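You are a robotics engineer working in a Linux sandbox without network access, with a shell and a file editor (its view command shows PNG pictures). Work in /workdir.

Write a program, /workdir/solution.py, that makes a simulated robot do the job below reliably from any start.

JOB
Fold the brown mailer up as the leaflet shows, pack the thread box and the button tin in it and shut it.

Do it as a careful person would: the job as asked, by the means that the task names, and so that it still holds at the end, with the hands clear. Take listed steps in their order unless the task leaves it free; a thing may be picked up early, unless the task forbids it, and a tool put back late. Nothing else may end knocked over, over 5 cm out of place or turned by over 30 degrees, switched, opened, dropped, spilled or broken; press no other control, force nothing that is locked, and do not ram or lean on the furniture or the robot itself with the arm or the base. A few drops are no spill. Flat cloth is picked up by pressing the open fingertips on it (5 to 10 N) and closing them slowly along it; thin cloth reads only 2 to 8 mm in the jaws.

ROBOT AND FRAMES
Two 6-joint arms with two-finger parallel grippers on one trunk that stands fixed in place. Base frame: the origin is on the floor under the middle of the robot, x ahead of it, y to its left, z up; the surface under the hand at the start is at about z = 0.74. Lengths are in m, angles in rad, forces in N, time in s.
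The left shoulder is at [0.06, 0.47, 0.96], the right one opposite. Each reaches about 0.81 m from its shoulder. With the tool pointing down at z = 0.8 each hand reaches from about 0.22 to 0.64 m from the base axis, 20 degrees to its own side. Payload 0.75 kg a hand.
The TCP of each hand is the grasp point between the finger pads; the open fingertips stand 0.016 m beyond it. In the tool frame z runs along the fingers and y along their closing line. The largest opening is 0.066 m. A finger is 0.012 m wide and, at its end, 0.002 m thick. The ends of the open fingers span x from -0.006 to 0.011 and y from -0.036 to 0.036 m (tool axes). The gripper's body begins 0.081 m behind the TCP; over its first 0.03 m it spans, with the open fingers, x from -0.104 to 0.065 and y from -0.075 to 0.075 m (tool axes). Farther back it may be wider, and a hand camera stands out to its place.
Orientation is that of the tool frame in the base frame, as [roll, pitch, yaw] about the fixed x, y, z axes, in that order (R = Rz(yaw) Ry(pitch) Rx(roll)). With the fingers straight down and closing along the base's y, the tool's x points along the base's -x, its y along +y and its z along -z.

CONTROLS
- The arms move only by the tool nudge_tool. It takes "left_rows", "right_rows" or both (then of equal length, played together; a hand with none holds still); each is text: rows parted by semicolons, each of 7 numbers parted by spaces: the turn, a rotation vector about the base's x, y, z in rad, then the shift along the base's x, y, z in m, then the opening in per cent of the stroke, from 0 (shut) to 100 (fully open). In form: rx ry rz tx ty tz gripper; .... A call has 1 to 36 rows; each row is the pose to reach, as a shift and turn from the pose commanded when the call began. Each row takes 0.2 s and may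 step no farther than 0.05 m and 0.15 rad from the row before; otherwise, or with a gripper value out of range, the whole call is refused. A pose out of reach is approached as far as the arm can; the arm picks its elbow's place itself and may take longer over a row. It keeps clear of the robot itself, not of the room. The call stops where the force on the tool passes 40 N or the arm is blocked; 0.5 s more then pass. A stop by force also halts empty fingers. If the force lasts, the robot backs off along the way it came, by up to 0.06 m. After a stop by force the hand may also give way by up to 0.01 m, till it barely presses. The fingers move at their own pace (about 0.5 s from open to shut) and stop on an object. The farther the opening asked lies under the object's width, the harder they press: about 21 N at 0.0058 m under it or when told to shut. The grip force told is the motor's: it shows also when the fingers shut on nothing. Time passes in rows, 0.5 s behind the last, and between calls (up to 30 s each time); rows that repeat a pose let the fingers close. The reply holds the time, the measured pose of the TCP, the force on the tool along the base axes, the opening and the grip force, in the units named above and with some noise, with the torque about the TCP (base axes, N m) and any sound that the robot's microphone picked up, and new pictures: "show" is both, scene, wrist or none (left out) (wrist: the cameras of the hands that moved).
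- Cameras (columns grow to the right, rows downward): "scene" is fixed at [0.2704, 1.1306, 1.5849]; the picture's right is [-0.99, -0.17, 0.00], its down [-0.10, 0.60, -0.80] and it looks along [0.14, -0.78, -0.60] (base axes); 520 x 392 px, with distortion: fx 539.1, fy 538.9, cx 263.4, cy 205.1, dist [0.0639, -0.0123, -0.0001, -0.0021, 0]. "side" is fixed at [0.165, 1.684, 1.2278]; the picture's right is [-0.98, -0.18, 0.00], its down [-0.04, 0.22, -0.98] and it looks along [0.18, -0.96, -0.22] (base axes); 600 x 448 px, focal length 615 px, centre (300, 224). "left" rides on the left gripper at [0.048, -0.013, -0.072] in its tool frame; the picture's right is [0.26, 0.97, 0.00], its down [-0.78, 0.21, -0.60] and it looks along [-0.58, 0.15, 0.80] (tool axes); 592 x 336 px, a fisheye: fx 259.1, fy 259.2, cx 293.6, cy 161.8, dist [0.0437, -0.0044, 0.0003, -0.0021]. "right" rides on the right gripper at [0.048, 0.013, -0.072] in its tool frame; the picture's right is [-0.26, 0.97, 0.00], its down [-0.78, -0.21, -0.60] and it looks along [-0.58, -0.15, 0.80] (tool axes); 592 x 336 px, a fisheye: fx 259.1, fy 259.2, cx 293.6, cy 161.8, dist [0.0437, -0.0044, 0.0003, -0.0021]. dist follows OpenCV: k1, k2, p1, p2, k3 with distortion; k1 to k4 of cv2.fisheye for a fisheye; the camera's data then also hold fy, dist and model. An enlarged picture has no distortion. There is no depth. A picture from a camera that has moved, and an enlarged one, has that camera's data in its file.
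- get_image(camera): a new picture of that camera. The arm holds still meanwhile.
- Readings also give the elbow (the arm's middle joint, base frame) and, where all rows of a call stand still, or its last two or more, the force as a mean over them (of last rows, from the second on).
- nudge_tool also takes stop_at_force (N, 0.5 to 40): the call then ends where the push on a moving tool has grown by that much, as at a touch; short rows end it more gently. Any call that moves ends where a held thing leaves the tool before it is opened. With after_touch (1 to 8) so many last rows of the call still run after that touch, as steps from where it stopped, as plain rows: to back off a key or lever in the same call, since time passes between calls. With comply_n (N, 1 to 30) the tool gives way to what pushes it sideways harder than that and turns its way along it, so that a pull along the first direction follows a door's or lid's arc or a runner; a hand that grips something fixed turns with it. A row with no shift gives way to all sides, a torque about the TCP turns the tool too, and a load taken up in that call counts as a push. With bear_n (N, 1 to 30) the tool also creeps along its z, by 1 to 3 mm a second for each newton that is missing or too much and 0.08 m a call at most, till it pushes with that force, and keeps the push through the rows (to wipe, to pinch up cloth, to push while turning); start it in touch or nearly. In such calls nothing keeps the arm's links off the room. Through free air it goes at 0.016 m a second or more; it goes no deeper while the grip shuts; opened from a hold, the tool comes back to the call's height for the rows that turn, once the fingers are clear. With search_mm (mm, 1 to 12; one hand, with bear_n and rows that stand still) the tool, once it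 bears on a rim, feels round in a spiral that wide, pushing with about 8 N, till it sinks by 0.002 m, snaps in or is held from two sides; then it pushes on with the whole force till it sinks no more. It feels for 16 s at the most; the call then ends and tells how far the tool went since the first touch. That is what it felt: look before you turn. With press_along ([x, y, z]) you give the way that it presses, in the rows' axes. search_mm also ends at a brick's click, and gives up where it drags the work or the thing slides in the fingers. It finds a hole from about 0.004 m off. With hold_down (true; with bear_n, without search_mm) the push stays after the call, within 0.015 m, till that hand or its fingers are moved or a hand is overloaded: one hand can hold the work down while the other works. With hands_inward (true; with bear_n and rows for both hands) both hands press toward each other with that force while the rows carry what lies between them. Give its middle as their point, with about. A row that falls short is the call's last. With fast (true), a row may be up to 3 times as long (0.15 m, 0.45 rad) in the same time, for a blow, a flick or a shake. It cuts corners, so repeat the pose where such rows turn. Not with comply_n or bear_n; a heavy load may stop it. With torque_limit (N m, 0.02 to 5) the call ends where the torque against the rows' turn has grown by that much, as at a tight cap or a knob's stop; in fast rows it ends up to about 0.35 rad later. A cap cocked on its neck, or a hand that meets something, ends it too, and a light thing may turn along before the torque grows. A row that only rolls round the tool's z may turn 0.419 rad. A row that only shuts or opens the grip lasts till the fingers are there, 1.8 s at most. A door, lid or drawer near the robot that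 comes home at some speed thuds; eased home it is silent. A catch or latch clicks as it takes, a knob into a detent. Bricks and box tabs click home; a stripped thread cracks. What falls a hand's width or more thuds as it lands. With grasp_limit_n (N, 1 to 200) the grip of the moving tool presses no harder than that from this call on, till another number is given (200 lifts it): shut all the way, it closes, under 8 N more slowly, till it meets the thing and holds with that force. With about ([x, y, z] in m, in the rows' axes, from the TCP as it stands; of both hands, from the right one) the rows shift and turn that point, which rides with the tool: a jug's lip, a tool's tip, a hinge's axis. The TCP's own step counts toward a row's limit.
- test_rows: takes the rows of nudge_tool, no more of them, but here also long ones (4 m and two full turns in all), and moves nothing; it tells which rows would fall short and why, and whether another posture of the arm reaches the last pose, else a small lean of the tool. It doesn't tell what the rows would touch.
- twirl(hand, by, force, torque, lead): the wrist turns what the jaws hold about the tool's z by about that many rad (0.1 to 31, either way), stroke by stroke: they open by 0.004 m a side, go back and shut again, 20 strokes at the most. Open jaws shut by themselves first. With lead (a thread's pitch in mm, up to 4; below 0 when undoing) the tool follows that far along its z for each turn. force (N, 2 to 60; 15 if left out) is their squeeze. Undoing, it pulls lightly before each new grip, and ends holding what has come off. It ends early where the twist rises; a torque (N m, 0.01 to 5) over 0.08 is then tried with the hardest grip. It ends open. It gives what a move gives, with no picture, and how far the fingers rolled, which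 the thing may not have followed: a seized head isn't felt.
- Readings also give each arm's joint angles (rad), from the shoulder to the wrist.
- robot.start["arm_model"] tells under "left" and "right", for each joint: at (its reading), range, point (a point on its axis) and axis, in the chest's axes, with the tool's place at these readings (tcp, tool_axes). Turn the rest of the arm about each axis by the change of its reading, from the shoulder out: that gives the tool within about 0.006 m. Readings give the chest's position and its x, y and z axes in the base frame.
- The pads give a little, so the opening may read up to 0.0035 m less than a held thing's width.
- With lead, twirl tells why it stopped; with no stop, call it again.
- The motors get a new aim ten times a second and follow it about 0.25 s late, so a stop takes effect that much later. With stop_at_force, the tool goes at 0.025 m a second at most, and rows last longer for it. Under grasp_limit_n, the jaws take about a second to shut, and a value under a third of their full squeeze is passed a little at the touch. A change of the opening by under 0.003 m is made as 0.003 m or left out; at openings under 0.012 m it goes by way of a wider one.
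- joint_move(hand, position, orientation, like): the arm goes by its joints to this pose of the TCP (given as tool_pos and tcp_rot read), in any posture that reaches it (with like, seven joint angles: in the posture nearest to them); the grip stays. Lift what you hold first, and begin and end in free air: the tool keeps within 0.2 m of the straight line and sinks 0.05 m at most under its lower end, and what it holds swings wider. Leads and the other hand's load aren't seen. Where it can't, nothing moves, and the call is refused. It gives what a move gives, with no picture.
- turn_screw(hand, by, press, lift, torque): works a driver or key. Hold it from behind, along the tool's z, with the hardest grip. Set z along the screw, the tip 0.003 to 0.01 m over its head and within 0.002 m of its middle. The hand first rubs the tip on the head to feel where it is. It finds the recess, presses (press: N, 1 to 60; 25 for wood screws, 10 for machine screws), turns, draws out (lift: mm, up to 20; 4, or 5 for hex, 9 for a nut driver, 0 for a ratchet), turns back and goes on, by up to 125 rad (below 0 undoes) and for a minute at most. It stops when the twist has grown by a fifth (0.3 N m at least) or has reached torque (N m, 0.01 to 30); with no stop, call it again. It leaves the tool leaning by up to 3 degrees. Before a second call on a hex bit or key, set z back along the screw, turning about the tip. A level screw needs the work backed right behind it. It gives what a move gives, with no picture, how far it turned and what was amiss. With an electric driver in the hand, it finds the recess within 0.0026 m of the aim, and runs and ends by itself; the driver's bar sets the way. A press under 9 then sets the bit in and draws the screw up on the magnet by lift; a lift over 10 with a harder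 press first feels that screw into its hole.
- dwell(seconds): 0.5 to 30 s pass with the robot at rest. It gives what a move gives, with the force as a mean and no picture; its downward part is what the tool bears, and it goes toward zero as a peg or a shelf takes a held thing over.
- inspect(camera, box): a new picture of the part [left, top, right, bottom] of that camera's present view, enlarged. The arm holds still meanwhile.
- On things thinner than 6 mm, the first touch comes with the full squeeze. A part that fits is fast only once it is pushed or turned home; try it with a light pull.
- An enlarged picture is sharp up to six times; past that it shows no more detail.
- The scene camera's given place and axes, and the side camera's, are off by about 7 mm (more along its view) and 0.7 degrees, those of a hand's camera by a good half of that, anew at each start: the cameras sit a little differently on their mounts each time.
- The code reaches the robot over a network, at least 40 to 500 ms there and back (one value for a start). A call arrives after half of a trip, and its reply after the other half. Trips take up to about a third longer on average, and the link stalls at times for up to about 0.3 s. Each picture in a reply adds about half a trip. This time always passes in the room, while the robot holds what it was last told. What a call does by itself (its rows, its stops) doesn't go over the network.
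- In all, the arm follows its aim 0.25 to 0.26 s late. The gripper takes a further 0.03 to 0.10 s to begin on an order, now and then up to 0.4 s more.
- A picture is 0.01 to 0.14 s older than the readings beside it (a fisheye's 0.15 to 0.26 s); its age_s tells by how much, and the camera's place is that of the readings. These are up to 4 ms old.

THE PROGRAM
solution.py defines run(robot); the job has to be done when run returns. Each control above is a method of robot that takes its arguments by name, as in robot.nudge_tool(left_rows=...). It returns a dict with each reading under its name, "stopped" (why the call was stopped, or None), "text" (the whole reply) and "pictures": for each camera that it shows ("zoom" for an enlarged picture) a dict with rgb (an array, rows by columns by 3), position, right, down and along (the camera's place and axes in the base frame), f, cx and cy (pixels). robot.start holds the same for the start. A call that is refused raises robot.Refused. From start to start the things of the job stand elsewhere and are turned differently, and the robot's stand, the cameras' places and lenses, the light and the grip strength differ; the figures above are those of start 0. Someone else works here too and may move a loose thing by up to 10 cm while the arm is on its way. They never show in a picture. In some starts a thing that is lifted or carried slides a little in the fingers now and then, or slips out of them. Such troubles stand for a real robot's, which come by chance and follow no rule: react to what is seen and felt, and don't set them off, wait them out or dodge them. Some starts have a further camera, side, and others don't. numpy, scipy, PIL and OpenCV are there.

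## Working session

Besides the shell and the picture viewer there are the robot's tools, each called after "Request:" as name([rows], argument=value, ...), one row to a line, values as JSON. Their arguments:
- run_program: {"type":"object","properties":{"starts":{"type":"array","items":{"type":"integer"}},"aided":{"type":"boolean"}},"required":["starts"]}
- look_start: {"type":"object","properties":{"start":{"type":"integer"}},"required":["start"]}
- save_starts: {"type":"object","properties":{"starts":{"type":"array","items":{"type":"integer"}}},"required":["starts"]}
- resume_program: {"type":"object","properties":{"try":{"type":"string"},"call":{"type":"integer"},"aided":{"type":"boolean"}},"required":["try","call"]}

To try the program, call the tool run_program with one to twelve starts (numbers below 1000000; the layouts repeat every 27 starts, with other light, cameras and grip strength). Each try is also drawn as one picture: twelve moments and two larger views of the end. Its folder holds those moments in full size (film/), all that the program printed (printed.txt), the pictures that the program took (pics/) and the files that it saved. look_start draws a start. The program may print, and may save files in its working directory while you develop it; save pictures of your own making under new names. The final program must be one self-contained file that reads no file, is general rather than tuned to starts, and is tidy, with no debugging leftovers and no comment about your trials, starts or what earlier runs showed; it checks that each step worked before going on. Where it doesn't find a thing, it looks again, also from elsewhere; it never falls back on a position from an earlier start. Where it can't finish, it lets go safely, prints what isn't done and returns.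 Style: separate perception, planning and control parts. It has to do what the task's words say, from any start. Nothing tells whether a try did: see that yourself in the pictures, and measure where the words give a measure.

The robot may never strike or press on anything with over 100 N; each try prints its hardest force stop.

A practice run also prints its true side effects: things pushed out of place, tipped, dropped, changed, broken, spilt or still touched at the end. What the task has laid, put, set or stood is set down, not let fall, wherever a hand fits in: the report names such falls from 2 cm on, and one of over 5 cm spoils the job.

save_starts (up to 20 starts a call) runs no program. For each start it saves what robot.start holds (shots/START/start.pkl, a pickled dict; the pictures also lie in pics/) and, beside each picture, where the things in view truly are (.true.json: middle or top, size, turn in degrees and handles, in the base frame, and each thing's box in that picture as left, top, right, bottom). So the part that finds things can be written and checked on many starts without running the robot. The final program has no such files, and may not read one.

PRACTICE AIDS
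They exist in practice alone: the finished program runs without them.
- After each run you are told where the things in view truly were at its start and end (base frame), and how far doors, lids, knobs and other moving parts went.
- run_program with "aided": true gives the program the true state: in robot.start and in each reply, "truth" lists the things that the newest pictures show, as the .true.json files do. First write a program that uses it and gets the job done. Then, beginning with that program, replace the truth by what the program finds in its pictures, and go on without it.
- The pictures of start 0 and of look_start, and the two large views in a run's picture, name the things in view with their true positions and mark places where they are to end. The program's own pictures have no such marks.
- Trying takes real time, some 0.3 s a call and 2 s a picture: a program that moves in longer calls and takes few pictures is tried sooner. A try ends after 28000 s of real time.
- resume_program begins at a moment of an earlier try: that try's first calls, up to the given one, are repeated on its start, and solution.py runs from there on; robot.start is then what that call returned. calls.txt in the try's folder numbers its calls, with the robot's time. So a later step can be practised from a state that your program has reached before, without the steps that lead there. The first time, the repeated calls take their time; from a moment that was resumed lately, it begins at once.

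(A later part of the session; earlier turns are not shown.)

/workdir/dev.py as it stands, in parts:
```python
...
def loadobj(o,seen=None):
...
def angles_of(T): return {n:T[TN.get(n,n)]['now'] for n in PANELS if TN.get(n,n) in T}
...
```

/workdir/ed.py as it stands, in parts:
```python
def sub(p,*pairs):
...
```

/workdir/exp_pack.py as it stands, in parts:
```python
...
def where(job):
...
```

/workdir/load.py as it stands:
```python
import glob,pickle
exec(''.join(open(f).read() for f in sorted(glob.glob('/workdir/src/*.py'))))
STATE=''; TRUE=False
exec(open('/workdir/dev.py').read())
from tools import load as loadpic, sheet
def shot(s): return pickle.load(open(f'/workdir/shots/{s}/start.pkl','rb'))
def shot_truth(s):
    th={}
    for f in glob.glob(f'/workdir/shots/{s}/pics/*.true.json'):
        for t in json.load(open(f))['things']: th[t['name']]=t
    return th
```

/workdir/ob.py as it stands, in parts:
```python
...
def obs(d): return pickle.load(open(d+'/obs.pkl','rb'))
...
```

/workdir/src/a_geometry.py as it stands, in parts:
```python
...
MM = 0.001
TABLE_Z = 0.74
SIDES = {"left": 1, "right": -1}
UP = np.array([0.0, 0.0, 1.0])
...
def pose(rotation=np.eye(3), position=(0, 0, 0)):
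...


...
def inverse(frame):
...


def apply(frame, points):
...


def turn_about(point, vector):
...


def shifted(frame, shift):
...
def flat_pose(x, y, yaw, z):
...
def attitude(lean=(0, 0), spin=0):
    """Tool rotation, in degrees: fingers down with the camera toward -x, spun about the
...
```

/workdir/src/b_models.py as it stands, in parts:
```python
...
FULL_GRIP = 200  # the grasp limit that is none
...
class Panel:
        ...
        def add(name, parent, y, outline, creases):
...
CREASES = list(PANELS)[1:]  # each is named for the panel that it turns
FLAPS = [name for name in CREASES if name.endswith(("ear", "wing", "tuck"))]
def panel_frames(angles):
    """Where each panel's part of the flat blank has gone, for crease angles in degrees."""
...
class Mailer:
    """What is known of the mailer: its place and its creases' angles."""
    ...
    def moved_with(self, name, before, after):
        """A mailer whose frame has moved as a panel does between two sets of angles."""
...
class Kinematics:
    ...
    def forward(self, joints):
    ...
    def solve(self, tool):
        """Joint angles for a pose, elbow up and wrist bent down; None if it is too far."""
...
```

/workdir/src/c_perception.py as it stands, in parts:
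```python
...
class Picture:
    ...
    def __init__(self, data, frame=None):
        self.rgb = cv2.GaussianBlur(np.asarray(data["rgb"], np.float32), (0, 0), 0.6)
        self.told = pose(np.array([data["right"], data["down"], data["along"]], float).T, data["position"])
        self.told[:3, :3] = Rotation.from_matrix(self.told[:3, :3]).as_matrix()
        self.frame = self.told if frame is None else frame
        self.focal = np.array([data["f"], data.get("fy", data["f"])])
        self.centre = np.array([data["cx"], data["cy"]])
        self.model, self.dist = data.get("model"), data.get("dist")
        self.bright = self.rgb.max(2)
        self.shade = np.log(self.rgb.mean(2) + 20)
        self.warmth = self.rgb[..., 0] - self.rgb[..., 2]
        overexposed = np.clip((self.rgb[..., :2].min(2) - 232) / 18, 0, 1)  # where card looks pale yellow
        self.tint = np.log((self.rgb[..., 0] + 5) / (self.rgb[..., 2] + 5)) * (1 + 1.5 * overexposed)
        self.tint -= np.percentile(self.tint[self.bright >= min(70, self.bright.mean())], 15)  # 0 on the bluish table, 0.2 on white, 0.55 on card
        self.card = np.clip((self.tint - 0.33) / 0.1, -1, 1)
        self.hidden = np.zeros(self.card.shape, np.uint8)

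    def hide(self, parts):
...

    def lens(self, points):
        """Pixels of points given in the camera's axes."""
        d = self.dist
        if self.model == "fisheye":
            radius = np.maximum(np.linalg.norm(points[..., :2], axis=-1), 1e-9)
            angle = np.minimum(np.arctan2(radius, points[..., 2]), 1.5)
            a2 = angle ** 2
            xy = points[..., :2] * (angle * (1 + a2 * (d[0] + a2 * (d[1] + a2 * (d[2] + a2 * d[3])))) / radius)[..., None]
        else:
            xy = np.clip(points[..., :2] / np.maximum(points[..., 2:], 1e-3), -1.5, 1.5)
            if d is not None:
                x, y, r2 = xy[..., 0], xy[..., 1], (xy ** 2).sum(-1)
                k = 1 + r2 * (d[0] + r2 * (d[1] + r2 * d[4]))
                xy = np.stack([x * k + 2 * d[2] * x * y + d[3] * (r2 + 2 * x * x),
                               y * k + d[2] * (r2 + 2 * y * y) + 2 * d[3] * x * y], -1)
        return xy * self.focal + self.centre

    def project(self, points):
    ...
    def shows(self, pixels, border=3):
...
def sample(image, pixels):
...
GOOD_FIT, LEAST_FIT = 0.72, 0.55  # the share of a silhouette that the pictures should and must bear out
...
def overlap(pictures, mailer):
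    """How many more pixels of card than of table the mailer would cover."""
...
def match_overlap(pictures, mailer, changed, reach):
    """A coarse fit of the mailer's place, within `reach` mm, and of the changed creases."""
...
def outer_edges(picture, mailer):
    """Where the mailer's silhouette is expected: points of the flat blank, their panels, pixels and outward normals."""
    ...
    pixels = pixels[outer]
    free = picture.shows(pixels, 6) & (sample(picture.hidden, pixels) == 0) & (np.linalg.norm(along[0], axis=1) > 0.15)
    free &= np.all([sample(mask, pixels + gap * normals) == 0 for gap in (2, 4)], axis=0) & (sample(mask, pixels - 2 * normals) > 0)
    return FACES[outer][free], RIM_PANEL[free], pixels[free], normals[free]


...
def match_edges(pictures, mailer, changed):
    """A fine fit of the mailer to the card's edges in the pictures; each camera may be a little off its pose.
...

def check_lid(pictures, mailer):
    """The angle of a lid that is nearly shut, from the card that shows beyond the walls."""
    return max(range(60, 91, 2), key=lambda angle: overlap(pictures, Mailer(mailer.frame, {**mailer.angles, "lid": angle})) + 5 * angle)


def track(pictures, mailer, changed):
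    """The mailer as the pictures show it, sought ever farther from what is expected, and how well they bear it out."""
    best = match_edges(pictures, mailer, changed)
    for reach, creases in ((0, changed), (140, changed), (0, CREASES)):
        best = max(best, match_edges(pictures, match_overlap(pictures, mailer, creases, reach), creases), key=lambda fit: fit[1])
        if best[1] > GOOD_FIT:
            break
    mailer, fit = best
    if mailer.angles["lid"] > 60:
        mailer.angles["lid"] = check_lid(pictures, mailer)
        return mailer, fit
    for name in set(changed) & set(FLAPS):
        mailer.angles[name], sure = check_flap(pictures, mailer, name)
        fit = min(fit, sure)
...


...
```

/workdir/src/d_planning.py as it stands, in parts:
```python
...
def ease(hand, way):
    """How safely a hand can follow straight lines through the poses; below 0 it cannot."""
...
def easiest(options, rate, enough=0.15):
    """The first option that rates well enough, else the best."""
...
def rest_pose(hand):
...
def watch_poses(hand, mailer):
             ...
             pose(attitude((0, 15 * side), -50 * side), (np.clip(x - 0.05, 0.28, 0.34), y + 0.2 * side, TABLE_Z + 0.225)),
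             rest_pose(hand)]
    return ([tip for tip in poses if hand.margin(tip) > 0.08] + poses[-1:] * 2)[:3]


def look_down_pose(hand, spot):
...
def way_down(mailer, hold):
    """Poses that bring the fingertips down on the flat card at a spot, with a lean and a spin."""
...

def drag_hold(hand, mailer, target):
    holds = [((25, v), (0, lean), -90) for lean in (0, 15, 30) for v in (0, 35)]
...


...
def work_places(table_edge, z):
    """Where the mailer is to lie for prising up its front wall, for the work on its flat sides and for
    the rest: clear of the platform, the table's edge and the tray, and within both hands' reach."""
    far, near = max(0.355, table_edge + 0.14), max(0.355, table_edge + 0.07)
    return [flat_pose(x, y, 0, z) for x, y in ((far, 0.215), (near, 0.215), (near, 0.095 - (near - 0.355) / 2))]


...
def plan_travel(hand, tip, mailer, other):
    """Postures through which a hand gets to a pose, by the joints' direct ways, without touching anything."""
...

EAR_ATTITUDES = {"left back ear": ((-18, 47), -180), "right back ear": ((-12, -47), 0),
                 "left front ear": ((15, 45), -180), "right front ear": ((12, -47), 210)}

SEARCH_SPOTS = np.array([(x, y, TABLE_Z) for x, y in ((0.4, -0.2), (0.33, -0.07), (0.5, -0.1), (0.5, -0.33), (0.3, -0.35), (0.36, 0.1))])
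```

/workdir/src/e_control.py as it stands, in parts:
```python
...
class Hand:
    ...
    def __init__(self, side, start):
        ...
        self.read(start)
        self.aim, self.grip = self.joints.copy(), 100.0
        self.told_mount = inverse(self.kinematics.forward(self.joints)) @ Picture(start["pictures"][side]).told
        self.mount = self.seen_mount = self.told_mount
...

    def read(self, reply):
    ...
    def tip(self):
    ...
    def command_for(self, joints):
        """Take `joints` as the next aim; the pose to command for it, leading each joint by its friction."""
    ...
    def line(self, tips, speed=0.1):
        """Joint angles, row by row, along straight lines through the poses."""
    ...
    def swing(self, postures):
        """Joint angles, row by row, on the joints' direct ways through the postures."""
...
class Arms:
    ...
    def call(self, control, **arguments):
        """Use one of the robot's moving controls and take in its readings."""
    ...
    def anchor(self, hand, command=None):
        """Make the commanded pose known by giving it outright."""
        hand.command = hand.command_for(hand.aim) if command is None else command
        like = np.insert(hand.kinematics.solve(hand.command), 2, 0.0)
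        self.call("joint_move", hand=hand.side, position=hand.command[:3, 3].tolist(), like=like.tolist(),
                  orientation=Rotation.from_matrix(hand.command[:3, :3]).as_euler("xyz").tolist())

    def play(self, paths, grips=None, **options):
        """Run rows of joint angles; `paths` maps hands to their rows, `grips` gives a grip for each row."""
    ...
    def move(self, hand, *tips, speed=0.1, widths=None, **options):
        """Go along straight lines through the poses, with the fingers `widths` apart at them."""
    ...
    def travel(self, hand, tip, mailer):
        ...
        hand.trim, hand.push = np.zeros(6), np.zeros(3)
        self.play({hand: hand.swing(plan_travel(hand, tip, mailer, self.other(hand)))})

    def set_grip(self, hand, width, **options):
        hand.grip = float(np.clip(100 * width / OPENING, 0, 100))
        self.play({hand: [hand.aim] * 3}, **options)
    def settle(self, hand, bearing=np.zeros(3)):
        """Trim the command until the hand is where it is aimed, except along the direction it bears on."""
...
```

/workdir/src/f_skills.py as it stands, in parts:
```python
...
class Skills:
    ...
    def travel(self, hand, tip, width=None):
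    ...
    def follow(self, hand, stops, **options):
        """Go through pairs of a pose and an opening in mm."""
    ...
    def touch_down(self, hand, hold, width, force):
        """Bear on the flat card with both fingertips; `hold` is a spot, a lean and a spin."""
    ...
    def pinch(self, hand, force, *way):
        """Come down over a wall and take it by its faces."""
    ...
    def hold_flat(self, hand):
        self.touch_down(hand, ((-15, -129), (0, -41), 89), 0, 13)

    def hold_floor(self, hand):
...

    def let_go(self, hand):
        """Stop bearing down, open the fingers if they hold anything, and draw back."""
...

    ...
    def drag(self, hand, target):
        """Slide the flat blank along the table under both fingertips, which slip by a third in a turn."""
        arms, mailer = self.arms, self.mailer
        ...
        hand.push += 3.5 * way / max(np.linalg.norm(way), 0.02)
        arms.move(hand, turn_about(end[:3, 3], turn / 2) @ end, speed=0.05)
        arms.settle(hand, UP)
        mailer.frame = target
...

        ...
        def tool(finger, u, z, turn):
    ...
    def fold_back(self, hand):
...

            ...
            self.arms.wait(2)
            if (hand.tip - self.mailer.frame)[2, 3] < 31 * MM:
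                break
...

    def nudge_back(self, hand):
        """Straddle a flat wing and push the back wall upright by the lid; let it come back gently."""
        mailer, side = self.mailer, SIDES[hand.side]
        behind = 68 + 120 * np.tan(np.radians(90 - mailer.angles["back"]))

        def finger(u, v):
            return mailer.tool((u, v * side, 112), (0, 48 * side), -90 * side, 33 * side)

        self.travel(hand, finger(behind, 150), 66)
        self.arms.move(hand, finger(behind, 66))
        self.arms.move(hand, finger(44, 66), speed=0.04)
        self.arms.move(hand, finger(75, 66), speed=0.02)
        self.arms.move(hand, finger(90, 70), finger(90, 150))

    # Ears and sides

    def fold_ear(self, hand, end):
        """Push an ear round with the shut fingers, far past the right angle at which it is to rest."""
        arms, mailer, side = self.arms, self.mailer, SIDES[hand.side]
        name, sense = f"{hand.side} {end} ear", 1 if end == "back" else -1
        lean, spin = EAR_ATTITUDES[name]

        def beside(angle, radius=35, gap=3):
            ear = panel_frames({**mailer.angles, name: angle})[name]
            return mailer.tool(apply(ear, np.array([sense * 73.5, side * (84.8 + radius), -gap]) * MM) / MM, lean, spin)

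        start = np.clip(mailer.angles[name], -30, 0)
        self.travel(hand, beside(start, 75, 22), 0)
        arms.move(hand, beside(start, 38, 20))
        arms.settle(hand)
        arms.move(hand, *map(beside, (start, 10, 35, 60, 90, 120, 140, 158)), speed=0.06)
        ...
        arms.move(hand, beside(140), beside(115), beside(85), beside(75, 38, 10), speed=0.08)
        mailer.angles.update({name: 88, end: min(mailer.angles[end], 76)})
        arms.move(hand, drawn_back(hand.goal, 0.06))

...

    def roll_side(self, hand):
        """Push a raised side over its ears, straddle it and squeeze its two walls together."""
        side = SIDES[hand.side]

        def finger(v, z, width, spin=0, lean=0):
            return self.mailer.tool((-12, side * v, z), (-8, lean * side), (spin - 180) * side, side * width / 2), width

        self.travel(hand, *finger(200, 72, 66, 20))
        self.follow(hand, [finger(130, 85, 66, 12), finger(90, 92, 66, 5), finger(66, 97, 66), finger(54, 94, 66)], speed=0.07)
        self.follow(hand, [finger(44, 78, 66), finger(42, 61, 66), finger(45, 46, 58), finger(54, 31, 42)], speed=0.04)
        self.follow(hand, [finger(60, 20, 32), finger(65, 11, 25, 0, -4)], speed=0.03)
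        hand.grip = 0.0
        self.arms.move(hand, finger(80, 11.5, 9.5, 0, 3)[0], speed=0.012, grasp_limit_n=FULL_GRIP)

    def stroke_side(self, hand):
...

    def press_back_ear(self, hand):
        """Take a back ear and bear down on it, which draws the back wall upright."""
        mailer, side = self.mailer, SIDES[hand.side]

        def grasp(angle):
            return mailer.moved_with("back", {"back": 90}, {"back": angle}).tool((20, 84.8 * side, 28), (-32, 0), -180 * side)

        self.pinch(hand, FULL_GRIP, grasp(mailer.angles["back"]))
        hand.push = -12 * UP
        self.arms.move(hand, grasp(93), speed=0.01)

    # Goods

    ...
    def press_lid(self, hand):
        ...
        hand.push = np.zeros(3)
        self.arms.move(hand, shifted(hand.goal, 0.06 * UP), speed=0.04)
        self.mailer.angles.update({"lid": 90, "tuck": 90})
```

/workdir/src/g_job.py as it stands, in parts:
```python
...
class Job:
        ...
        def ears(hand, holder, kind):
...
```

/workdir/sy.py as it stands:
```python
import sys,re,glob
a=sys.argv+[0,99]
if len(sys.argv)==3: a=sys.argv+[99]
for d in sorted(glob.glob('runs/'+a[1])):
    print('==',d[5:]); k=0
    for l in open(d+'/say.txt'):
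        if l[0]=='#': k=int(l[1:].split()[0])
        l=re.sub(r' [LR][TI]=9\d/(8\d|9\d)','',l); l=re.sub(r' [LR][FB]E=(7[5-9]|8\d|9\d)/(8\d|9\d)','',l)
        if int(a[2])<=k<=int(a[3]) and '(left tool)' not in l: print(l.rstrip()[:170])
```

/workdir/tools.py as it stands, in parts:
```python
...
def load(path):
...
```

View /workdir/v/a.png

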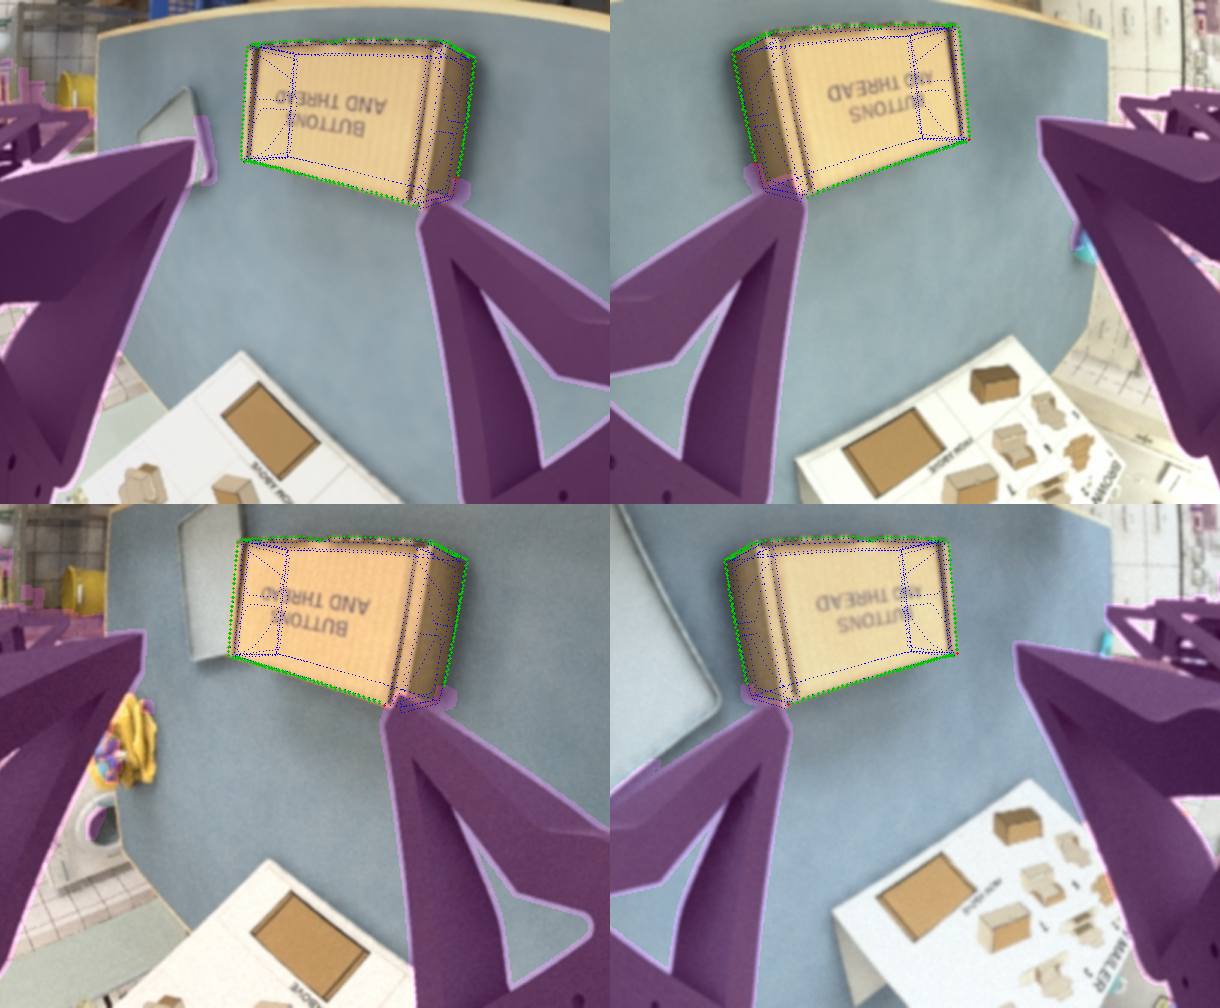

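```bash
cd /workdir && cat lg2.py; python lg2.py 064_start28 left 144 153; python lg2.py 064_start28 right 144 153 | tail -6; python - <<'E'
from ob import *
for o in obs('runs/064_start28'):
    if o['call'] in (144,154,160,182,195,205,233): print(o['call'],line(o['truth'],lambda n,a:abs(a)>.4), {k:round(v,1) for k,v in angles_of(o['truth']).items() if 'outer' in k})
E
for r in 063_start1 063_start8 063_start20 064_start3 064_start34 064_start35 064_start12 064_start50; do python sy.py $r 3 7 | grep -E "==|#|E=|RECOV|back=" | cut -c1-110; done
```

```text
import sys
from load import *
# lg2.py RUNPAT side from to : per-call fingertips in the mailer frame
np.set_printoptions(precision=1,suppress=True,linewidth=200)
d=glob.glob('runs/'+sys.argv[1])[0]; s=sys.argv[2]
log=pickle.load(open(d+'/log.pkl','rb')); H=Hand(s,shot(20)); c,o=pickle.load(open(d+'/ck_end.pkl','rb')); H=loadobj(o).arms.hands[s]
f=lambda T,w:' '.join('(%.0f %.0f %.1f)'%tuple(p) for p in apply(Mi@T,[[0,w/2,0],[0,-w/2,0]] if w>.012 else [[0,0,0]])*1000)
for e in log:
    r=e['r']
    if int(sys.argv[3])<=e['call']<=int(sys.argv[4]) and s+'_joint angles' in r:
        h=e['hands'][s]; H.read(r); H.aim=h['aim']; Mi=inverse(e['frame']); w=[x for x in e['where'] if x[0] not in('play','g','move','follow')]
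        print(e['call'],w[-1][0][:9],''.join(m[0] for m in e['moved']),f(H.tip,H.width),'miss(%.0f %.0f %.0f)'%tuple(Mi[:3,:3]@(H.tip-H.goal)[:3,3]*1000),'F(%.0f %.0f %.0f)'%tuple(Mi[:3,:3]@H.force),'w%.1f g%.0f'%(H.width*1000,r[s+'_grip_force']),(r['stopped'] or '')[11:60],r.get('heard') or '')
145 call l (90 153 17.7) miss(-4 2 -4) F(2 -1 3) w0.0 g0  
146 call l (84 126 19.1) miss(2 10 -3) F(6 5 -8) w0.0 g0  
147 call l (89 121 24.5) miss(7 6 3) F(0 7 -5) w0.0 g0  
148 call l (86 119 24.9) miss(5 4 3) F(8 9 10) w0.0 g0  
149 call l (27 47 21.1) miss(-9 -6 -1) F(-9 7 11) w0.0 g0  
150 call  (26 47 20.3) miss(-10 -6 -2) F(-8 8 10) w0.0 g0  
151 call l (10 95 24.5) miss(-8 -9 2) F(5 -1 -7) w0.0 g0  
152 call l (-8 139 60.6) miss(-9 -8 -0) F(4 -0 -8) w0.0 g0  
153 call l (27 145 183.9) (13 103 232.5) miss(-0 0 -1) F(-6 2 -1) w66.1 g0  
148 call l (-14 -128 4.0) miss(-4 -3 1) F(1 3 22) w0.0 g24  
149 call l (-14 -129 4.2) miss(-4 -4 1) F(1 4 22) w0.0 g24  
150 call  (-14 -129 4.2) miss(-4 -4 1) F(1 1 24) w0.0 g24  
151 call l (-14 -129 4.2) miss(-4 -4 1) F(0 2 23) w0.0 g24  
152 call l (-14 -129 4.3) miss(-4 -4 1) F(1 1 24) w0.0 g25  
153 call l (-15 -129 4.4) miss(-4 -3 1) F(-0 1 23) w0.0 g25  
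144 (340 202 742 y5 t0) front=82 back=89 lid=1 LW=9 RFE=-8 RBE=-16 RW=1 {'right outer': -0.0}
154 (317 200 742 y14 t0) front=82 back=88 LW=8 RT=0 RFE=-8 RBE=-16 RW=1 {'right outer': -0.0}
160 (317 199 741 y14 t0) LFE=-8 LBE=2 LW=8 RT=0 RFE=-8 RBE=-16 RW=1 {'left outer': 0.0, 'right outer': -0.0}
182 (354 212 742 y1 t0) front=86 back=85 LW=8 RFE=-8 RBE=-16 RW=1 {'right outer': -0.0}
195 (355 210 742 y1 t0) front=86 back=78 LW=7 RT=1 RFE=-8 RBE=-13 RW=1 {'right outer': -0.0}
205 (372 206 742 y-6 t0) front=86 back=78 LW=7 RT=1 RFE=-8 RBE=-13 RW=1 {'right outer': -0.0}
233 (355 211 742 y1 t0) front=86 back=78 LW=7 RT=1 RFE=-8 RBE=-13 RW=1 {'right outer': -0.0}
== 063_start1
#3 [123] t226 fold the back wall
 O[144] q0.93 (339 206 y4) d(0 2 0)  front=78/77 back=92/92 lid=-0/1 LBE=-14/? RBE=-6/-24
#4 [144] t275 fold the left back ear in
 O[153] q0.59 (340 206 y4) d(1 2 0)  back=82/81 LBE=-14/? RBE=-16/-24
 O[155] q0.93 (339 206 y4) d(-0 2 0)  back=82/81 LBE=-24/? RBE=-18/-24
 O[161] q0.95 (339 205 y4) d(0 2 0)  RBE=-18/-24
 O[197] q0.58 (353 212 y0) d(-1 2 -1)  back=76/76 LBE=-30/?
 O[199] q0.93 (352 212 y0) d(-2 2 -1)  back=76/76 LBE=-23/? LW=5/5
 O[210] q0.59 (354 212 y0) d(0 2 -1)  back=76/76 LBE=3/?
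 O[212] q0.94 (353 212 y0) d(-1 2 -1)  back=76/76 LBE=-24/?
 O[222] q0.61 (353 211 y0) d(-1 1 -1)  back=77/76 LBE=3/?
 O[224] q0.94 (352 212 y0) d(-2 2 -1)  back=77/76 LBE=-24/?
== 063_start8
#3 [138] t256 fold the back wall
 O[160] q0.85 (368 200 y4) d(-8 2 -0)  back=90/90 lid=1/1 LBE=-18/-19 RBE=-8/-19
#4 [160] t306 fold the left back ear in
 O[166] q0.81 (367 198 y4) d(-8 2 -0)  RBE=-10/-19
 O[177] q1.00 (388 213 y1) d(-6 2 -0)  RBE=-15/-19
 O[201] q0.85 (386 209 y0) d(-7 2 -1)  back=76/76
#5 [201] t378 fold the left front ear in
 O[211] q0.96 (386 209 y0) d(-7 2 -1)  front=73/72 LFE=83/?
#6 [211] t407 fold the right back ear in
 O[235] q0.70 (382 222 y0) d(-10 2 0)  back=83/83 RBE=-8/?
 O[237] q0.86 (384 222 y-0) d(-8 2 -0)  back=83/83 RBE=-8/-8
 O[247] q0.94 (383 224 y1) d(-9 2 -0)  back=75/75
#7 [247] t470 fold the right front ear in
== 063_start20
#3 [122] t260 fold the back wall
 O[143] q0.97 (334 203 y5) d(-1 -2 -1)  back=90/90 lid=1/1 LBE=-18/-18 RBE=-6/-18
#4 [143] t314 fold the left back ear in
 O[149] q0.89 (334 200 y5) d(0 -2 -1)  RBE=-9/-18
 O[157] q0.99 (353 214 y1) d(-1 -2 -0)  RBE=-15/-18
 O[183] q0.60 (352 211 y1) d(-0 -2 -1)  back=72/72 LBE=6/-19
 O[185] q0.82 (351 211 y1) d(-1 -2 -1)  back=72/72 LBE=-18/-19
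 O[196] q0.94 (355 210 y-0) d(-0 -2 -0)  back=73/73
#5 [196] t430 fold the left front ear in
 O[206] q0.87 (356 210 y-0) d(1 -2 -0)  front=75/73 LFE=81/?
#6 [206] t460 fold the right back ear in
 O[231] q0.77 (356 223 y1) d(2 -2 -0)  back=72/72
#7 [231] t508 fold the right front ear in
== 064_start3
#3 [134] t251 fold the back wall
 O[155] q0.99 (338 202 y4) d(0 7 0)  back=89/89 lid=0/1 RBE=-10/-16
#4 [155] t298 fold the left back ear in
 O[169] q0.99 (353 213 y-0) d(-0 7 1)  RBE=-16/-16
 O[193] q0.83 (349 212 y2) d(1 7 1)  back=73/76 LW=3/1
#5 [193] t366 fold the left front ear in
 O[203] q0.87 (348 212 y2) d(0 7 1)  front=76/74 LFE=83/?
#6 [203] t395 fold the right back ear in
 O[226] q0.85 (353 222 y-1) d(2 9 0)  back=73/75
#7 [226] t436 fold the right front ear in
== 064_start34
#3 [153] t304 fold the back wall
 O[177] q0.91 (325 207 y9) d(-2 -1 -0)  front=84/69 back=94/96 lid=2/0 LBE=-33/-34 RBE=-30/-34
#4 [177] t360 fold the left back ear in
 O[214] q0.95 (333 210 y10) d(-2 -1 0)  back=96/96 LBE=-6/-10
 O[252] q0.92 (352 211 y1) d(-2 -2 0)  back=85/85
#5 [252] t509 fold the left front ear in
 O[262] q0.90 (370 207 y-6) d(-2 -1 -1)  front=87/86 LFE=3/5
 O[300] q0.96 (354 211 y1) d(-4 -1 -0)  front=75/74 LFE=88/?
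#6 [300] t615 fold the right back ear in
 O[327] q0.80 (352 220 y1) d(-3 -2 1)  back=83/84
#7 [327] t662 fold the right front ear in
 O[335] q0.87 (352 220 y1) d(-3 -2 1)  front=90/89 RFE=72/84
== 064_start35
#3 [134] t245 fold the back wall
 O[155] q0.36 (382 218 y17) d(20 17 13)  front=68/83 back=86/88 lid=76/1 LO=21/? LI=-5/? LBE=-24/-14 RBE=-19/-
 O[157] q0.65 (355 204 y4) d(-7 3 0)  back=88/88 lid=0/1
 O[159] q0.71 (356 204 y4) d(-6 3 0)  back=89/88 lid=-0/1
#4 [159] t301 fold the left back ear in
 O[201] q0.75 (368 209 y1) d(-7 1 -1)  back=79/78
#5 [201] t384 fold the left front ear in
 O[211] q0.74 (369 209 y1) d(-6 2 -1)  front=73/73 LFE=87/?
#6 [211] t412 fold the right back ear in
 O[234] q0.94 (369 217 y0) d(-8 2 0)  back=76/76
#7 [234] t451 fold the right front ear in
== 064_start12
#3 [348] t553 fold the back wall
 O[369] q0.80 (358 199 y4) d(-0 -0 1)  front=39/83 back=87/88 lid=1/1 RI=6/0 RFE=27/-1 RBE=12/-13
#4 [369] t596 fold the left back ear in
 O[375] q0.81 (357 197 y3) d(-0 -1 -0)  RFE=27/-1 RBE=12/-13
 O[389] q0.15 (349 182 y-22) d(29 -15 11)  front=41/82 back=78/15 LBE=-12/-2 RBE=12/-2
 O[393] q0.16 (342 181 y-25) d(22 -16 8)  front=56/82 back=83/15 LBE=-11/-2 RI=6/-1 RFE=27/-1 RBE=1/-2
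 O[397] q0.15 (336 186 y-27) d(16 -11 6)  front=59/82 back=85/15 LBE=-16/-2 RI=6/-1 RFE=27/-1 RBE=12/-2
 RECOVER[397] the mailer is not to be made out prepare:1721 bring:1711 observe:1653
 O[401] q0.19 (376 160 y-11) d(56 -37 22)  front=42/82 back=-6/15 lid=57/-0 tuck=111/1 LO=-12/0 LT=17/0 LI=21/
 O[405] q0.14 (344 189 y27) d(24 -8 60)  front=14/82 back=-24/15 lid=90/-0 tuck=61/1 LO=75/0 LT=-52/0 LI=-93/0
 O[409] q0.19 (336 194 y-28) d(16 -3 5)  front=-9/82 back=-12/15 lid=60/-0 tuck=57/1 LO=-4/0 LT=69/0 LI=-73/0 
== 064_start50
#3 [123] t228 fold the back wall
 O[144] q0.97 (335 202 y5) d(0 -5 -1)  back=89/88 lid=-0/1 RBE=-11/-15
#4 [144] t274 fold the left back ear in
 O[185] q0.88 (347 207 y3) d(1 -5 -1)  back=67/62 lid=-0/6
#5 [185] t345 fold the left front ear in
 RECOVER[186] a move was refused: it found no way there; nothing moved fold_ear:1761 fold_ear:1408 travel:1180
 O[227] q0.93 (367 204 y-5) d(0 -5 -1)  front=87/86 LFE=0/? RT=-12/1 RI=14/0
 O[264] q0.90 (353 211 y1) d(1 -5 -1)  front=75/74 LFE=86/? RT=-12/1 RI=14/0
#6 [264] t498 fold the right back ear in
 O[291] q0.88 (356 222 y-1) d(3 -1 -1)  back=67/67
#7 [291] t541 fold the right front ear in
 RECOVER[293] a move was refused: it found no way there; nothing moved fold_ear:1761 fold_ear:1408 travel:1180
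```

```bash
cd /workdir && python - <<'E'
from load import *
for d in sorted(glob.glob('runs/06[34]_start*')):
    log=pickle.load(open(d+'/log.pkl','rb')); c,o=pickle.load(open(d+'/ck_end.pkl','rb')); H=loadobj(o).arms.hands['left']; out=[]
    for e in log:
        if any(w[0]=='fold_back' for w in e['where']) and 'left_joint angles' in e['r']:
            H.read(e['r']); p=apply(inverse(e['frame']),H.tip[:3,3])*1000
            if p[2]<48 and p[0]<40: out.append('%s(%.0f %.0f)'%('w' if e['fn']=='dwell' else '',p[0],p[2]))
    print(d[5:],' '.join(out))
E
```

```text
063_start1 (10 38) (-10 34) w(-15 30) w(-20 27)
063_start20 (13 37) (-7 32) w(-14 28) w(-17 26)
063_start8 (15 38) (-7 34) w(-12 29) w(-15 27)
064_start12 (15 39) (-1 34) w(-7 30) w(-11 28)
064_start28 (10 38) (-6 36) w(-12 31) w(-14 29)
064_start3 (14 37) (-2 33) w(-8 29) w(-11 28)
064_start34 (8 38) (-6 35) w(-11 31) (-25 30) w(-31 25) w(-35 23)
064_start35 (10 39) (-7 35) w(-11 31) w(-13 29)
064_start50 (13 37) (-1 33) w(-5 30) w(-9 28)
```

```bash
cd /workdir && cp -r src src_bak11
python - <<'E'
from ed import sub
sub('src/c_perception.py',
'''        self.hidden = np.zeros(self.card.shape, np.uint8)
''','''        self.hidden, self.off_table = np.zeros((2, *self.card.shape), np.uint8)
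''',
'''    def lens(self, points):''','''    def cut_off(self, table_edge):
        """Trust no card colour this side of the table's edge: its rim and the floor may be brown as well."""
        corners = np.array([(table_edge - depth, y, TABLE_Z) for depth, y in ((0, -0.7), (0, 0.9), (0.5, 0.9), (0.5, -0.7))])
        ring = np.linspace(corners, np.roll(corners, -1, 0), 60, axis=1).reshape(-1, 3)
        cv2.fillPoly(self.off_table, [self.project(ring).astype(np.int32)], 1)
        self.card = np.where(self.off_table, np.minimum(self.card, 0), self.card)

    def lens(self, points):''',
'''    free = picture.shows(pixels, 6) & (sample(picture.hidden, pixels) == 0) & (np.linalg.norm(along[0], axis=1) > 0.15)
''','''    free = picture.shows(pixels, 6) & (sample(picture.hidden | picture.off_table, pixels) == 0)
    free &= np.linalg.norm(along[0], axis=1) > 0.15
''',
'''def check_lid(pictures, mailer):
    """The angle of a lid that is nearly shut, from the card that shows beyond the walls."""
    return max(range(60, 91, 2), key=lambda angle: overlap(pictures, Mailer(mailer.frame, {**mailer.angles, "lid": angle})) + 5 * angle)


''','',
'''    for reach, creases in ((0, changed), (140, changed), (0, CREASES)):
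        best = max(best, match_edges(pictures, match_overlap(pictures, mailer, creases, reach), creases), key=lambda fit: fit[1])
        if best[1] > GOOD_FIT:
            break
    mailer, fit = best
    if mailer.angles["lid"] > 60:
        mailer.angles["lid"] = check_lid(pictures, mailer)
        return mailer, fit
    for name in set(changed) & set(FLAPS):
''','''    for reach in (0, 140):
        other = match_edges(pictures, match_overlap(pictures, mailer, changed, reach), changed)
        best = other if other[1] > best[1] + 0.02 else best
        if best[1] > GOOD_FIT:
            break
    mailer, fit = best
    for name in set(changed) & set(FLAPS) if mailer.angles["lid"] < 60 else ():
''')
sub('src/e_control.py',
'''        self.aim, self.grip = self.joints.copy(), 100.0
''','''        self.aim, self.grip, self.anchored = self.joints.copy(), 100.0, False
''',
'''        """Make the commanded pose known by giving it outright."""
        hand.command = hand.command_for(hand.aim) if command is None else command
        like = np.insert(hand.kinematics.solve(hand.command), 2, 0.0)
        self.call("joint_move", hand=hand.side, position=hand.command[:3, 3].tolist(), like=like.tolist(),
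                  orientation=Rotation.from_matrix(hand.command[:3, :3]).as_euler("xyz").tolist())
''','''        """Make the commanded pose known by giving it outright; where that is refused, the measured one has to do."""
        command = hand.command_for(hand.aim) if command is None else command
        hand.command, hand.anchored = hand.kinematics.forward(hand.joints), False
        with suppress(Stopped):
            self.call("joint_move", hand=hand.side, position=command[:3, 3].tolist(), like=np.insert(hand.joints, 2, 0.0).tolist(),
                      orientation=Rotation.from_matrix(command[:3, :3]).as_euler("xyz").tolist())
            hand.command, hand.anchored = command, True
''',
'''        self.play({hand: hand.swing(plan_travel(hand, tip, mailer, self.other(hand)))})
''','''        self.play({hand: hand.swing(plan_travel(hand, tip, mailer, self.other(hand)))})
        if not hand.anchored:
            self.anchor(hand)
''')
sub('src/d_planning.py',
'''             rest_pose(hand)]
    return (''','''             rest_pose(hand)]
    if mailer.angles["lid"] > 45:  # only a low view shows how far the lid stands over the walls
        poses.insert(0, pose(attitude((12, 68 * side), -15 * side), (x + 0.01, y + 0.19 * side, TABLE_Z + 0.125)))
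    return (''',
'''def drag_hold(hand, mailer, target):''','''def flat_hold(hand, mailer):
    """Where the right hand bears on the flat right side, out of the way of the walls."""
    holds = [((-15, -129), (lean, -41), 89) for lean in (0, -8, -16, -24)]
    return easiest(holds, lambda hold: ease(hand, way_down(mailer, hold)), 0.1)


def drag_hold(hand, mailer, target):''',
'''    """Where the mailer is to lie for prising up its front wall, for the work on its flat sides and for
    the rest: clear of the platform, the table's edge and the tray, and within both hands' reach."""
    far, near = max(0.355, table_edge + 0.14), max(0.355, table_edge + 0.07)
    return [flat_pose(x, y, 0, z) for x, y in ((far, 0.215), (near, 0.215), (near, 0.095 - (near - 0.355) / 2))]
''','''    """Where the mailer is to lie for prising up its front wall, for the work on its flat sides and for
    the rest: clear of the platform, the table's edge and the tray, and within both hands' reach."""
    first, second, third = np.maximum([0.355, 0.37, 0.355], table_edge + np.array([0.14, 0.07, 0.07]))
    return [flat_pose(x, y, 0, z) for x, y in ((first, 0.215), (second, 0.215), (third, 0.095 - (third - 0.355) / 2))]
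''',
'''EAR_ATTITUDES = {"left back ear": ((-18, 47), -180), "right back ear": ((-12, -47), 0),
                 "left front ear": ((15, 45), -180), "right front ear": ((12, -47), 210)}
''','''# For each ear, the hand's lean as it begins to push, its lean at the end, and its spin.
EAR_ATTITUDES = {"left back ear": ((8, 49), (-18, 47), -180), "right back ear": ((6, -49), (-12, -47), 0),
                 "left front ear": ((15, 45), (15, 45), -180), "right front ear": ((12, -47), (12, -47), 210)}


def beside_ear(hand, mailer, end, angle, radius=35, gap=3):
    """The pose of the shut fingers behind an ear that stands at that angle. They rise as it
    turns and touch it with their tips only, so that its lower edge stays off the card."""
    name, part = f"{hand.side} {end} ear", np.clip(angle / 60, 0, 1)
    first, last, spin = EAR_ATTITUDES[name]
    flat = ((67 + 8 * part) * (1 if end == "back" else -1), SIDES[hand.side] * (84.8 + radius), -gap)
    u, v, z = apply(panel_frames({**mailer.angles, name: angle})[name], np.array(flat) * MM) / MM
    return mailer.tool((u, v, max(z, 15)), np.add(first, part * np.subtract(last, first)), spin)

''')
sub('src/f_skills.py',
'''        self.touch_down(hand, ((-15, -129), (0, -41), 89), 0, 13)
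''','''        self.touch_down(hand, flat_hold(hand, self.mailer), 0, 13)
''',
'''    def let_go(self, hand):''','''    def hold_ear(self, hand):
        """Take a back ear and bear down on it, which draws the back wall upright."""
        mailer, side = self.mailer, SIDES[hand.side]

        def grasp(angle):
            return mailer.moved_with("back", {"back": 90}, {"back": angle}).tool((20, 84.8 * side, 28), (-32, 0), -180 * side)

        self.pinch(hand, FULL_GRIP, grasp(mailer.angles["back"]))
        hand.push = -12 * UP
        self.arms.move(hand, grasp(93), speed=0.01)
        mailer.angles["back"] = 89

    def let_go(self, hand):''',
'''which slip by a third in a turn."""''','''which lag and slip by a third in a turn."""''',
'''        arms.move(hand, turn_about(end[:3, 3], turn / 2) @ end, speed=0.05)
''','''        arms.move(hand, turn_about(end[:3, 3], turn / 2 + np.clip(turn, -0.06, 0.06)) @ end, speed=0.05)
''',
'''[2, 3] < 31 * MM:''','''[2, 3] < 33 * MM:''',
'''    def nudge_back(self, hand):
        """Straddle a flat wing and push the back wall upright by the lid; let it come back gently."""
        mailer, side = self.mailer, SIDES[hand.side]
        behind = 68 + 120 * np.tan(np.radians(90 - mailer.angles["back"]))

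        def finger(u, v):
            return mailer.tool((u, v * side, 112), (0, 48 * side), -90 * side, 33 * side)

        self.travel(hand, finger(behind, 150), 66)
        self.arms.move(hand, finger(behind, 66))
        self.arms.move(hand, finger(44, 66), speed=0.04)
        self.arms.move(hand, finger(75, 66), speed=0.02)
        self.arms.move(hand, finger(90, 70), finger(90, 150))
''','''    def nudge_back(self, hand):
        """Straddle a flat wing and push the back wall upright by the lid; let it come back gently."""
        finger = partial(astride_wing, hand, self.mailer)
        behind = 68 + 120 * np.tan(np.radians(90 - self.mailer.angles["back"]))
        self.travel(hand, finger(behind, 150), 66)
        self.arms.move(hand, finger(behind, 66))
        self.arms.move(hand, finger(44, 66), speed=0.04)
        self.arms.move(hand, finger(75, 66), speed=0.02)
        self.arms.move(hand, finger(90, 70), finger(90, 150))

    def lay_wing_back(self, hand):
        """Push a wing that stands a little forward out of the side's way."""
        finger = partial(astride_wing, hand, self.mailer)
        self.travel(hand, finger(85, 160), 66)
        self.arms.move(hand, finger(85, 112))
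        self.arms.settle(hand)
        self.arms.move(hand, finger(122, 112), speed=0.04)
        self.arms.move(hand, finger(95, 112), finger(95, 160))
        self.mailer.angles[f"{hand.side} wing"] = 0
''',
'''        arms, mailer, side = self.arms, self.mailer, SIDES[hand.side]
        name, sense = f"{hand.side} {end} ear", 1 if end == "back" else -1
        lean, spin = EAR_ATTITUDES[name]

        def beside(angle, radius=35, gap=3):
            ear = panel_frames({**mailer.angles, name: angle})[name]
            return mailer.tool(apply(ear, np.array([sense * 73.5, side * (84.8 + radius), -gap]) * MM) / MM, lean, spin)

        start = np.clip(mailer.angles[name], -30, 0)
        self.travel(hand, beside(start, 75, 22), 0)
        arms.move(hand, beside(start, 38, 20))
''','''        arms, mailer, name = self.arms, self.mailer, f"{hand.side} {end} ear"
        beside = partial(beside_ear, hand, mailer, end)
        start, gap = np.clip(mailer.angles[name], -30, 0), 27 if end == "back" else 20
        self.travel(hand, beside(start, 70, gap), 0)
        arms.move(hand, beside(start, 38, gap))
''',
'''        mailer.angles.update({name: 88, end: min(mailer.angles[end], 76)})
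''','''        mailer.angles.update({name: 88, "back": min(mailer.angles["back"], 76)})
''',
'''    def roll_side(self, hand):
        """Push a raised side over its ears, straddle it and squeeze its two walls together."""
        side = SIDES[hand.side]

        def finger(v, z, width, spin=0, lean=0):
            return self.mailer.tool((-12, side * v, z), (-8, lean * side), (spin - 180) * side, side * width / 2), width

        self.travel(hand, *finger(200, 72, 66, 20))
        self.follow(hand, [finger(130, 85, 66, 12), finger(90, 92, 66, 5), finger(66, 97, 66), finger(54, 94, 66)], speed=0.07)
        self.follow(hand, [finger(44, 78, 66), finger(42, 61, 66), finger(45, 46, 58), finger(54, 31, 42)], speed=0.04)
        self.follow(hand, [finger(60, 20, 32), finger(65, 11, 25, 0, -4)], speed=0.03)
        hand.grip = 0.0
        self.arms.move(hand, finger(80, 11.5, 9.5, 0, 3)[0], speed=0.012, grasp_limit_n=FULL_GRIP)
''','''    def push_side_over(self, hand):
        """Push a raised side over its ears with the inner finger."""
        finger = partial(astride_side, hand, self.mailer)
        self.travel(hand, *finger(200, 72, 66, 20))
        self.follow(hand, [finger(130, 85, 66, 12), finger(90, 92, 66, 5), finger(66, 97, 66), finger(54, 94, 66)], speed=0.07)

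    def squeeze_side(self, hand):
        """Go down astride a side that has been pushed over, and squeeze its two walls together."""
        finger = partial(astride_side, hand, self.mailer)
        self.follow(hand, [finger(44, 78, 66), finger(42, 61, 66), finger(45, 46, 58), finger(54, 31, 42)], speed=0.04)
        self.follow(hand, [finger(60, 20, 32), finger(65, 11, 25, 0, -4)], speed=0.03)
        hand.grip = 0.0
        self.arms.move(hand, finger(80, 11.5, 9.5, 0, 3)[0], speed=0.012, grasp_limit_n=FULL_GRIP)

    def loosen_side(self, hand):
        """Let a squeezed side spring half way back, for another try."""
        finger = partial(astride_side, hand, self.mailer)
        hand.push = np.zeros(3)
        self.follow(hand, [finger(62, 24, 30), finger(54, 33, 42), finger(45, 46, 58), finger(42, 61, 66)],
                    speed=0.03, grasp_limit_n=FULL_GRIP)
''',
'''    def press_back_ear(self, hand):
        """Take a back ear and bear down on it, which draws the back wall upright."""
        mailer, side = self.mailer, SIDES[hand.side]

        def grasp(angle):
            return mailer.moved_with("back", {"back": 90}, {"back": angle}).tool((20, 84.8 * side, 28), (-32, 0), -180 * side)

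        self.pinch(hand, FULL_GRIP, grasp(mailer.angles["back"]))
        hand.push = -12 * UP
        self.arms.move(hand, grasp(93), speed=0.01)

''','',
'''        self.arms.move(hand, shifted(hand.goal, 0.06 * UP), speed=0.04)
        self.mailer.angles.update({"lid": 90, "tuck": 90})
''','''        self.arms.move(hand, shifted(hand.goal, 0.06 * UP), speed=0.04)
        self.mailer.angles.update(dict.fromkeys(("lid", "tuck", "left wing", "right wing"), 90))
''')
sub('src/d_planning.py','''SEARCH_SPOTS =''','''
def astride_wing(hand, mailer, u, v):
    """A pose of the open hand about a wing of the upright lid, with its rear finger at that place in mm."""
    side = SIDES[hand.side]
    return mailer.tool((u, v * side, 112), (0, 48 * side), -90 * side, 33 * side)


def astride_side(hand, mailer, v, z, width, spin=0, lean=0):
    """A pose of the hand about a side, with its inner finger at that place in mm, and the opening."""
    side = SIDES[hand.side]
    return mailer.tool((-12, side * v, z), (-8, lean * side), (spin - 180) * side, side * width / 2), width


SEARCH_SPOTS =''')
E
cat ed.py; sed -n 1,60p sim.py | head -70
```

```text
def sub(p,*pairs):
    p='/workdir/'+p; s=open(p).read()
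    for a,b in zip(pairs[::2],pairs[1::2]):
        assert s.count(a)==1,(p,a,s.count(a))
        s=s.replace(a,b)
    open(p,'w').write(s)
from load import *
from scipy.spatial import cKDTree, ConvexHull
def surf(V,step=3.):
    V=np.array(V,float); H=ConvexHull(V); out=[]
    for s in H.simplices:
        a,b,c=V[s]; n=int(max(np.linalg.norm(b-a),np.linalg.norm(c-a),np.linalg.norm(c-b))/step)+1
        out+=[a+(b-a)*i/n+(c-a)*j/n for i in range(n+1) for j in range(n+1-i)]
    P=np.array(out); _,k=np.unique(np.round(P/step*1.3),axis=0,return_index=True); return np.vstack([V,P[k]])
def slab(*levels): return [(x-2.5,y,-h) for h,xs,ys in levels for x in xs for y in ys]
FING=surf(slab((0,(-2.4,7.5),(.3,2.5)),(62,(-26,20),(6,27)),(86,(-20,16),(6,27))),2.)
BODY={'rail':surf(slab((86,(-27,27),(-76,76)),(116,(-27,27),(-76,76))),5),'motor':surf(slab((116,(-35,30),(-25,25)),(225,(-35,30),(-28,28))),7),
      'd405':surf(slab((113,(-110,-62),(-22,22)),(158,(-100,-30),(-22,22))),6)}
CAM={s:surf(slab((80,(40,66),(-13*k-12,-13*k+12)),(105,(27,62),(-13*k-12,-13*k+12))),5) for s,k in SIDES.items()}
def parts(side,tip,w):
    P={'f+':FING+[0,w/2,0],'f-':(FING+[0,w/2,0])*[1,-1,1],'cam':CAM[side],**BODY}
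    return {k:apply(tip,v*MM) for k,v in P.items()}
def arm_points(hand,q):
    _,pts,_=hand.kinematics.chain(q); return np.linspace(pts[2],pts[4],12)
def panel_dist(name,frame,P):
    q=apply(inverse(frame),P); o=PANELS[name].outline[:,:2]; a=o; d=np.roll(o,-1,0)-o
    t=np.clip(((q[:,None,:2]-a)*d).sum(-1)/(d*d).sum(-1),0,1); e=np.linalg.norm(q[:,None,:2]-a-t[...,None]*d,axis=-1).min(1)
    e=np.where(inside_outline(PANELS[name].outline,q),0,e); z=np.abs(q[:,2])-.0015
    return np.where(e>0,np.hypot(e,np.maximum(z,0)),z)
def platform_dist(P):
    return np.hypot(np.maximum(P[:,0]-.17,0),np.maximum(P[:,2]-.833,0)+np.maximum(.785-P[:,2],0)).min()
def contacts(side,tip,w,frame,angles,limit=6,skip=()):
    out={}; F=panel_frames(angles)
    for k,P in parts(side,tip,w).items():
        z=(P[:,2].min()-TABLE_Z)*1000
        if z<limit and k[0]!='f': out[k,'table']=z
        d=platform_dist(P)*1000
        if d<12: out[k,'PLAT']=d
        c=P.mean(0); r=np.linalg.norm(P-c,axis=1).max()
        for n in PANELS:
            if n in skip: continue
            f=frame@F[n]
            if panel_dist(n,f,c[None])[0]>r+limit*MM: continue
            d=panel_dist(n,f,P).min()*1000
            if d<limit: out[k,n]=d
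    return out
def hand_gap(a,b):
    A=np.vstack(list(parts(*a).values())); B=np.vstack(list(parts(*b).values()))
    return cKDTree(A).query(B[::2])[0].min()*1000
def sh(n): return ''.join(w[0] for w in n.split()).upper() if ' ' in n else n
def fmt(c): return ' '.join('%s/%s:%.0f'%(k,sh(n),d) for (k,n),d in c.items())
H={s:Hand(s,shot(20)) for s in SIDES}
def place(x,y,yaw=0): return flat_pose(x,y,np.radians(yaw),TABLE_Z+.0015)
```

```bash
cd /workdir && diff -rq src src_bak11; grep -n "def hold_ear\|def beside_ear\|def cut_off\|def astride_side\|def loosen_side" src/*.py
```

```text
Files src/c_perception.py and src_bak11/c_perception.py differ
Files src/d_planning.py and src_bak11/d_planning.py differ
Files src/e_control.py and src_bak11/e_control.py differ
Files src/f_skills.py and src_bak11/f_skills.py differ
src/c_perception.py:34:    def cut_off(self, table_edge):
src/d_planning.py:184:def beside_ear(hand, mailer, end, angle, radius=35, gap=3):
src/d_planning.py:201:def astride_side(hand, mailer, v, z, width, spin=0, lean=0):
src/f_skills.py:58:    def hold_ear(self, hand):
src/f_skills.py:289:    def loosen_side(self, hand):
```

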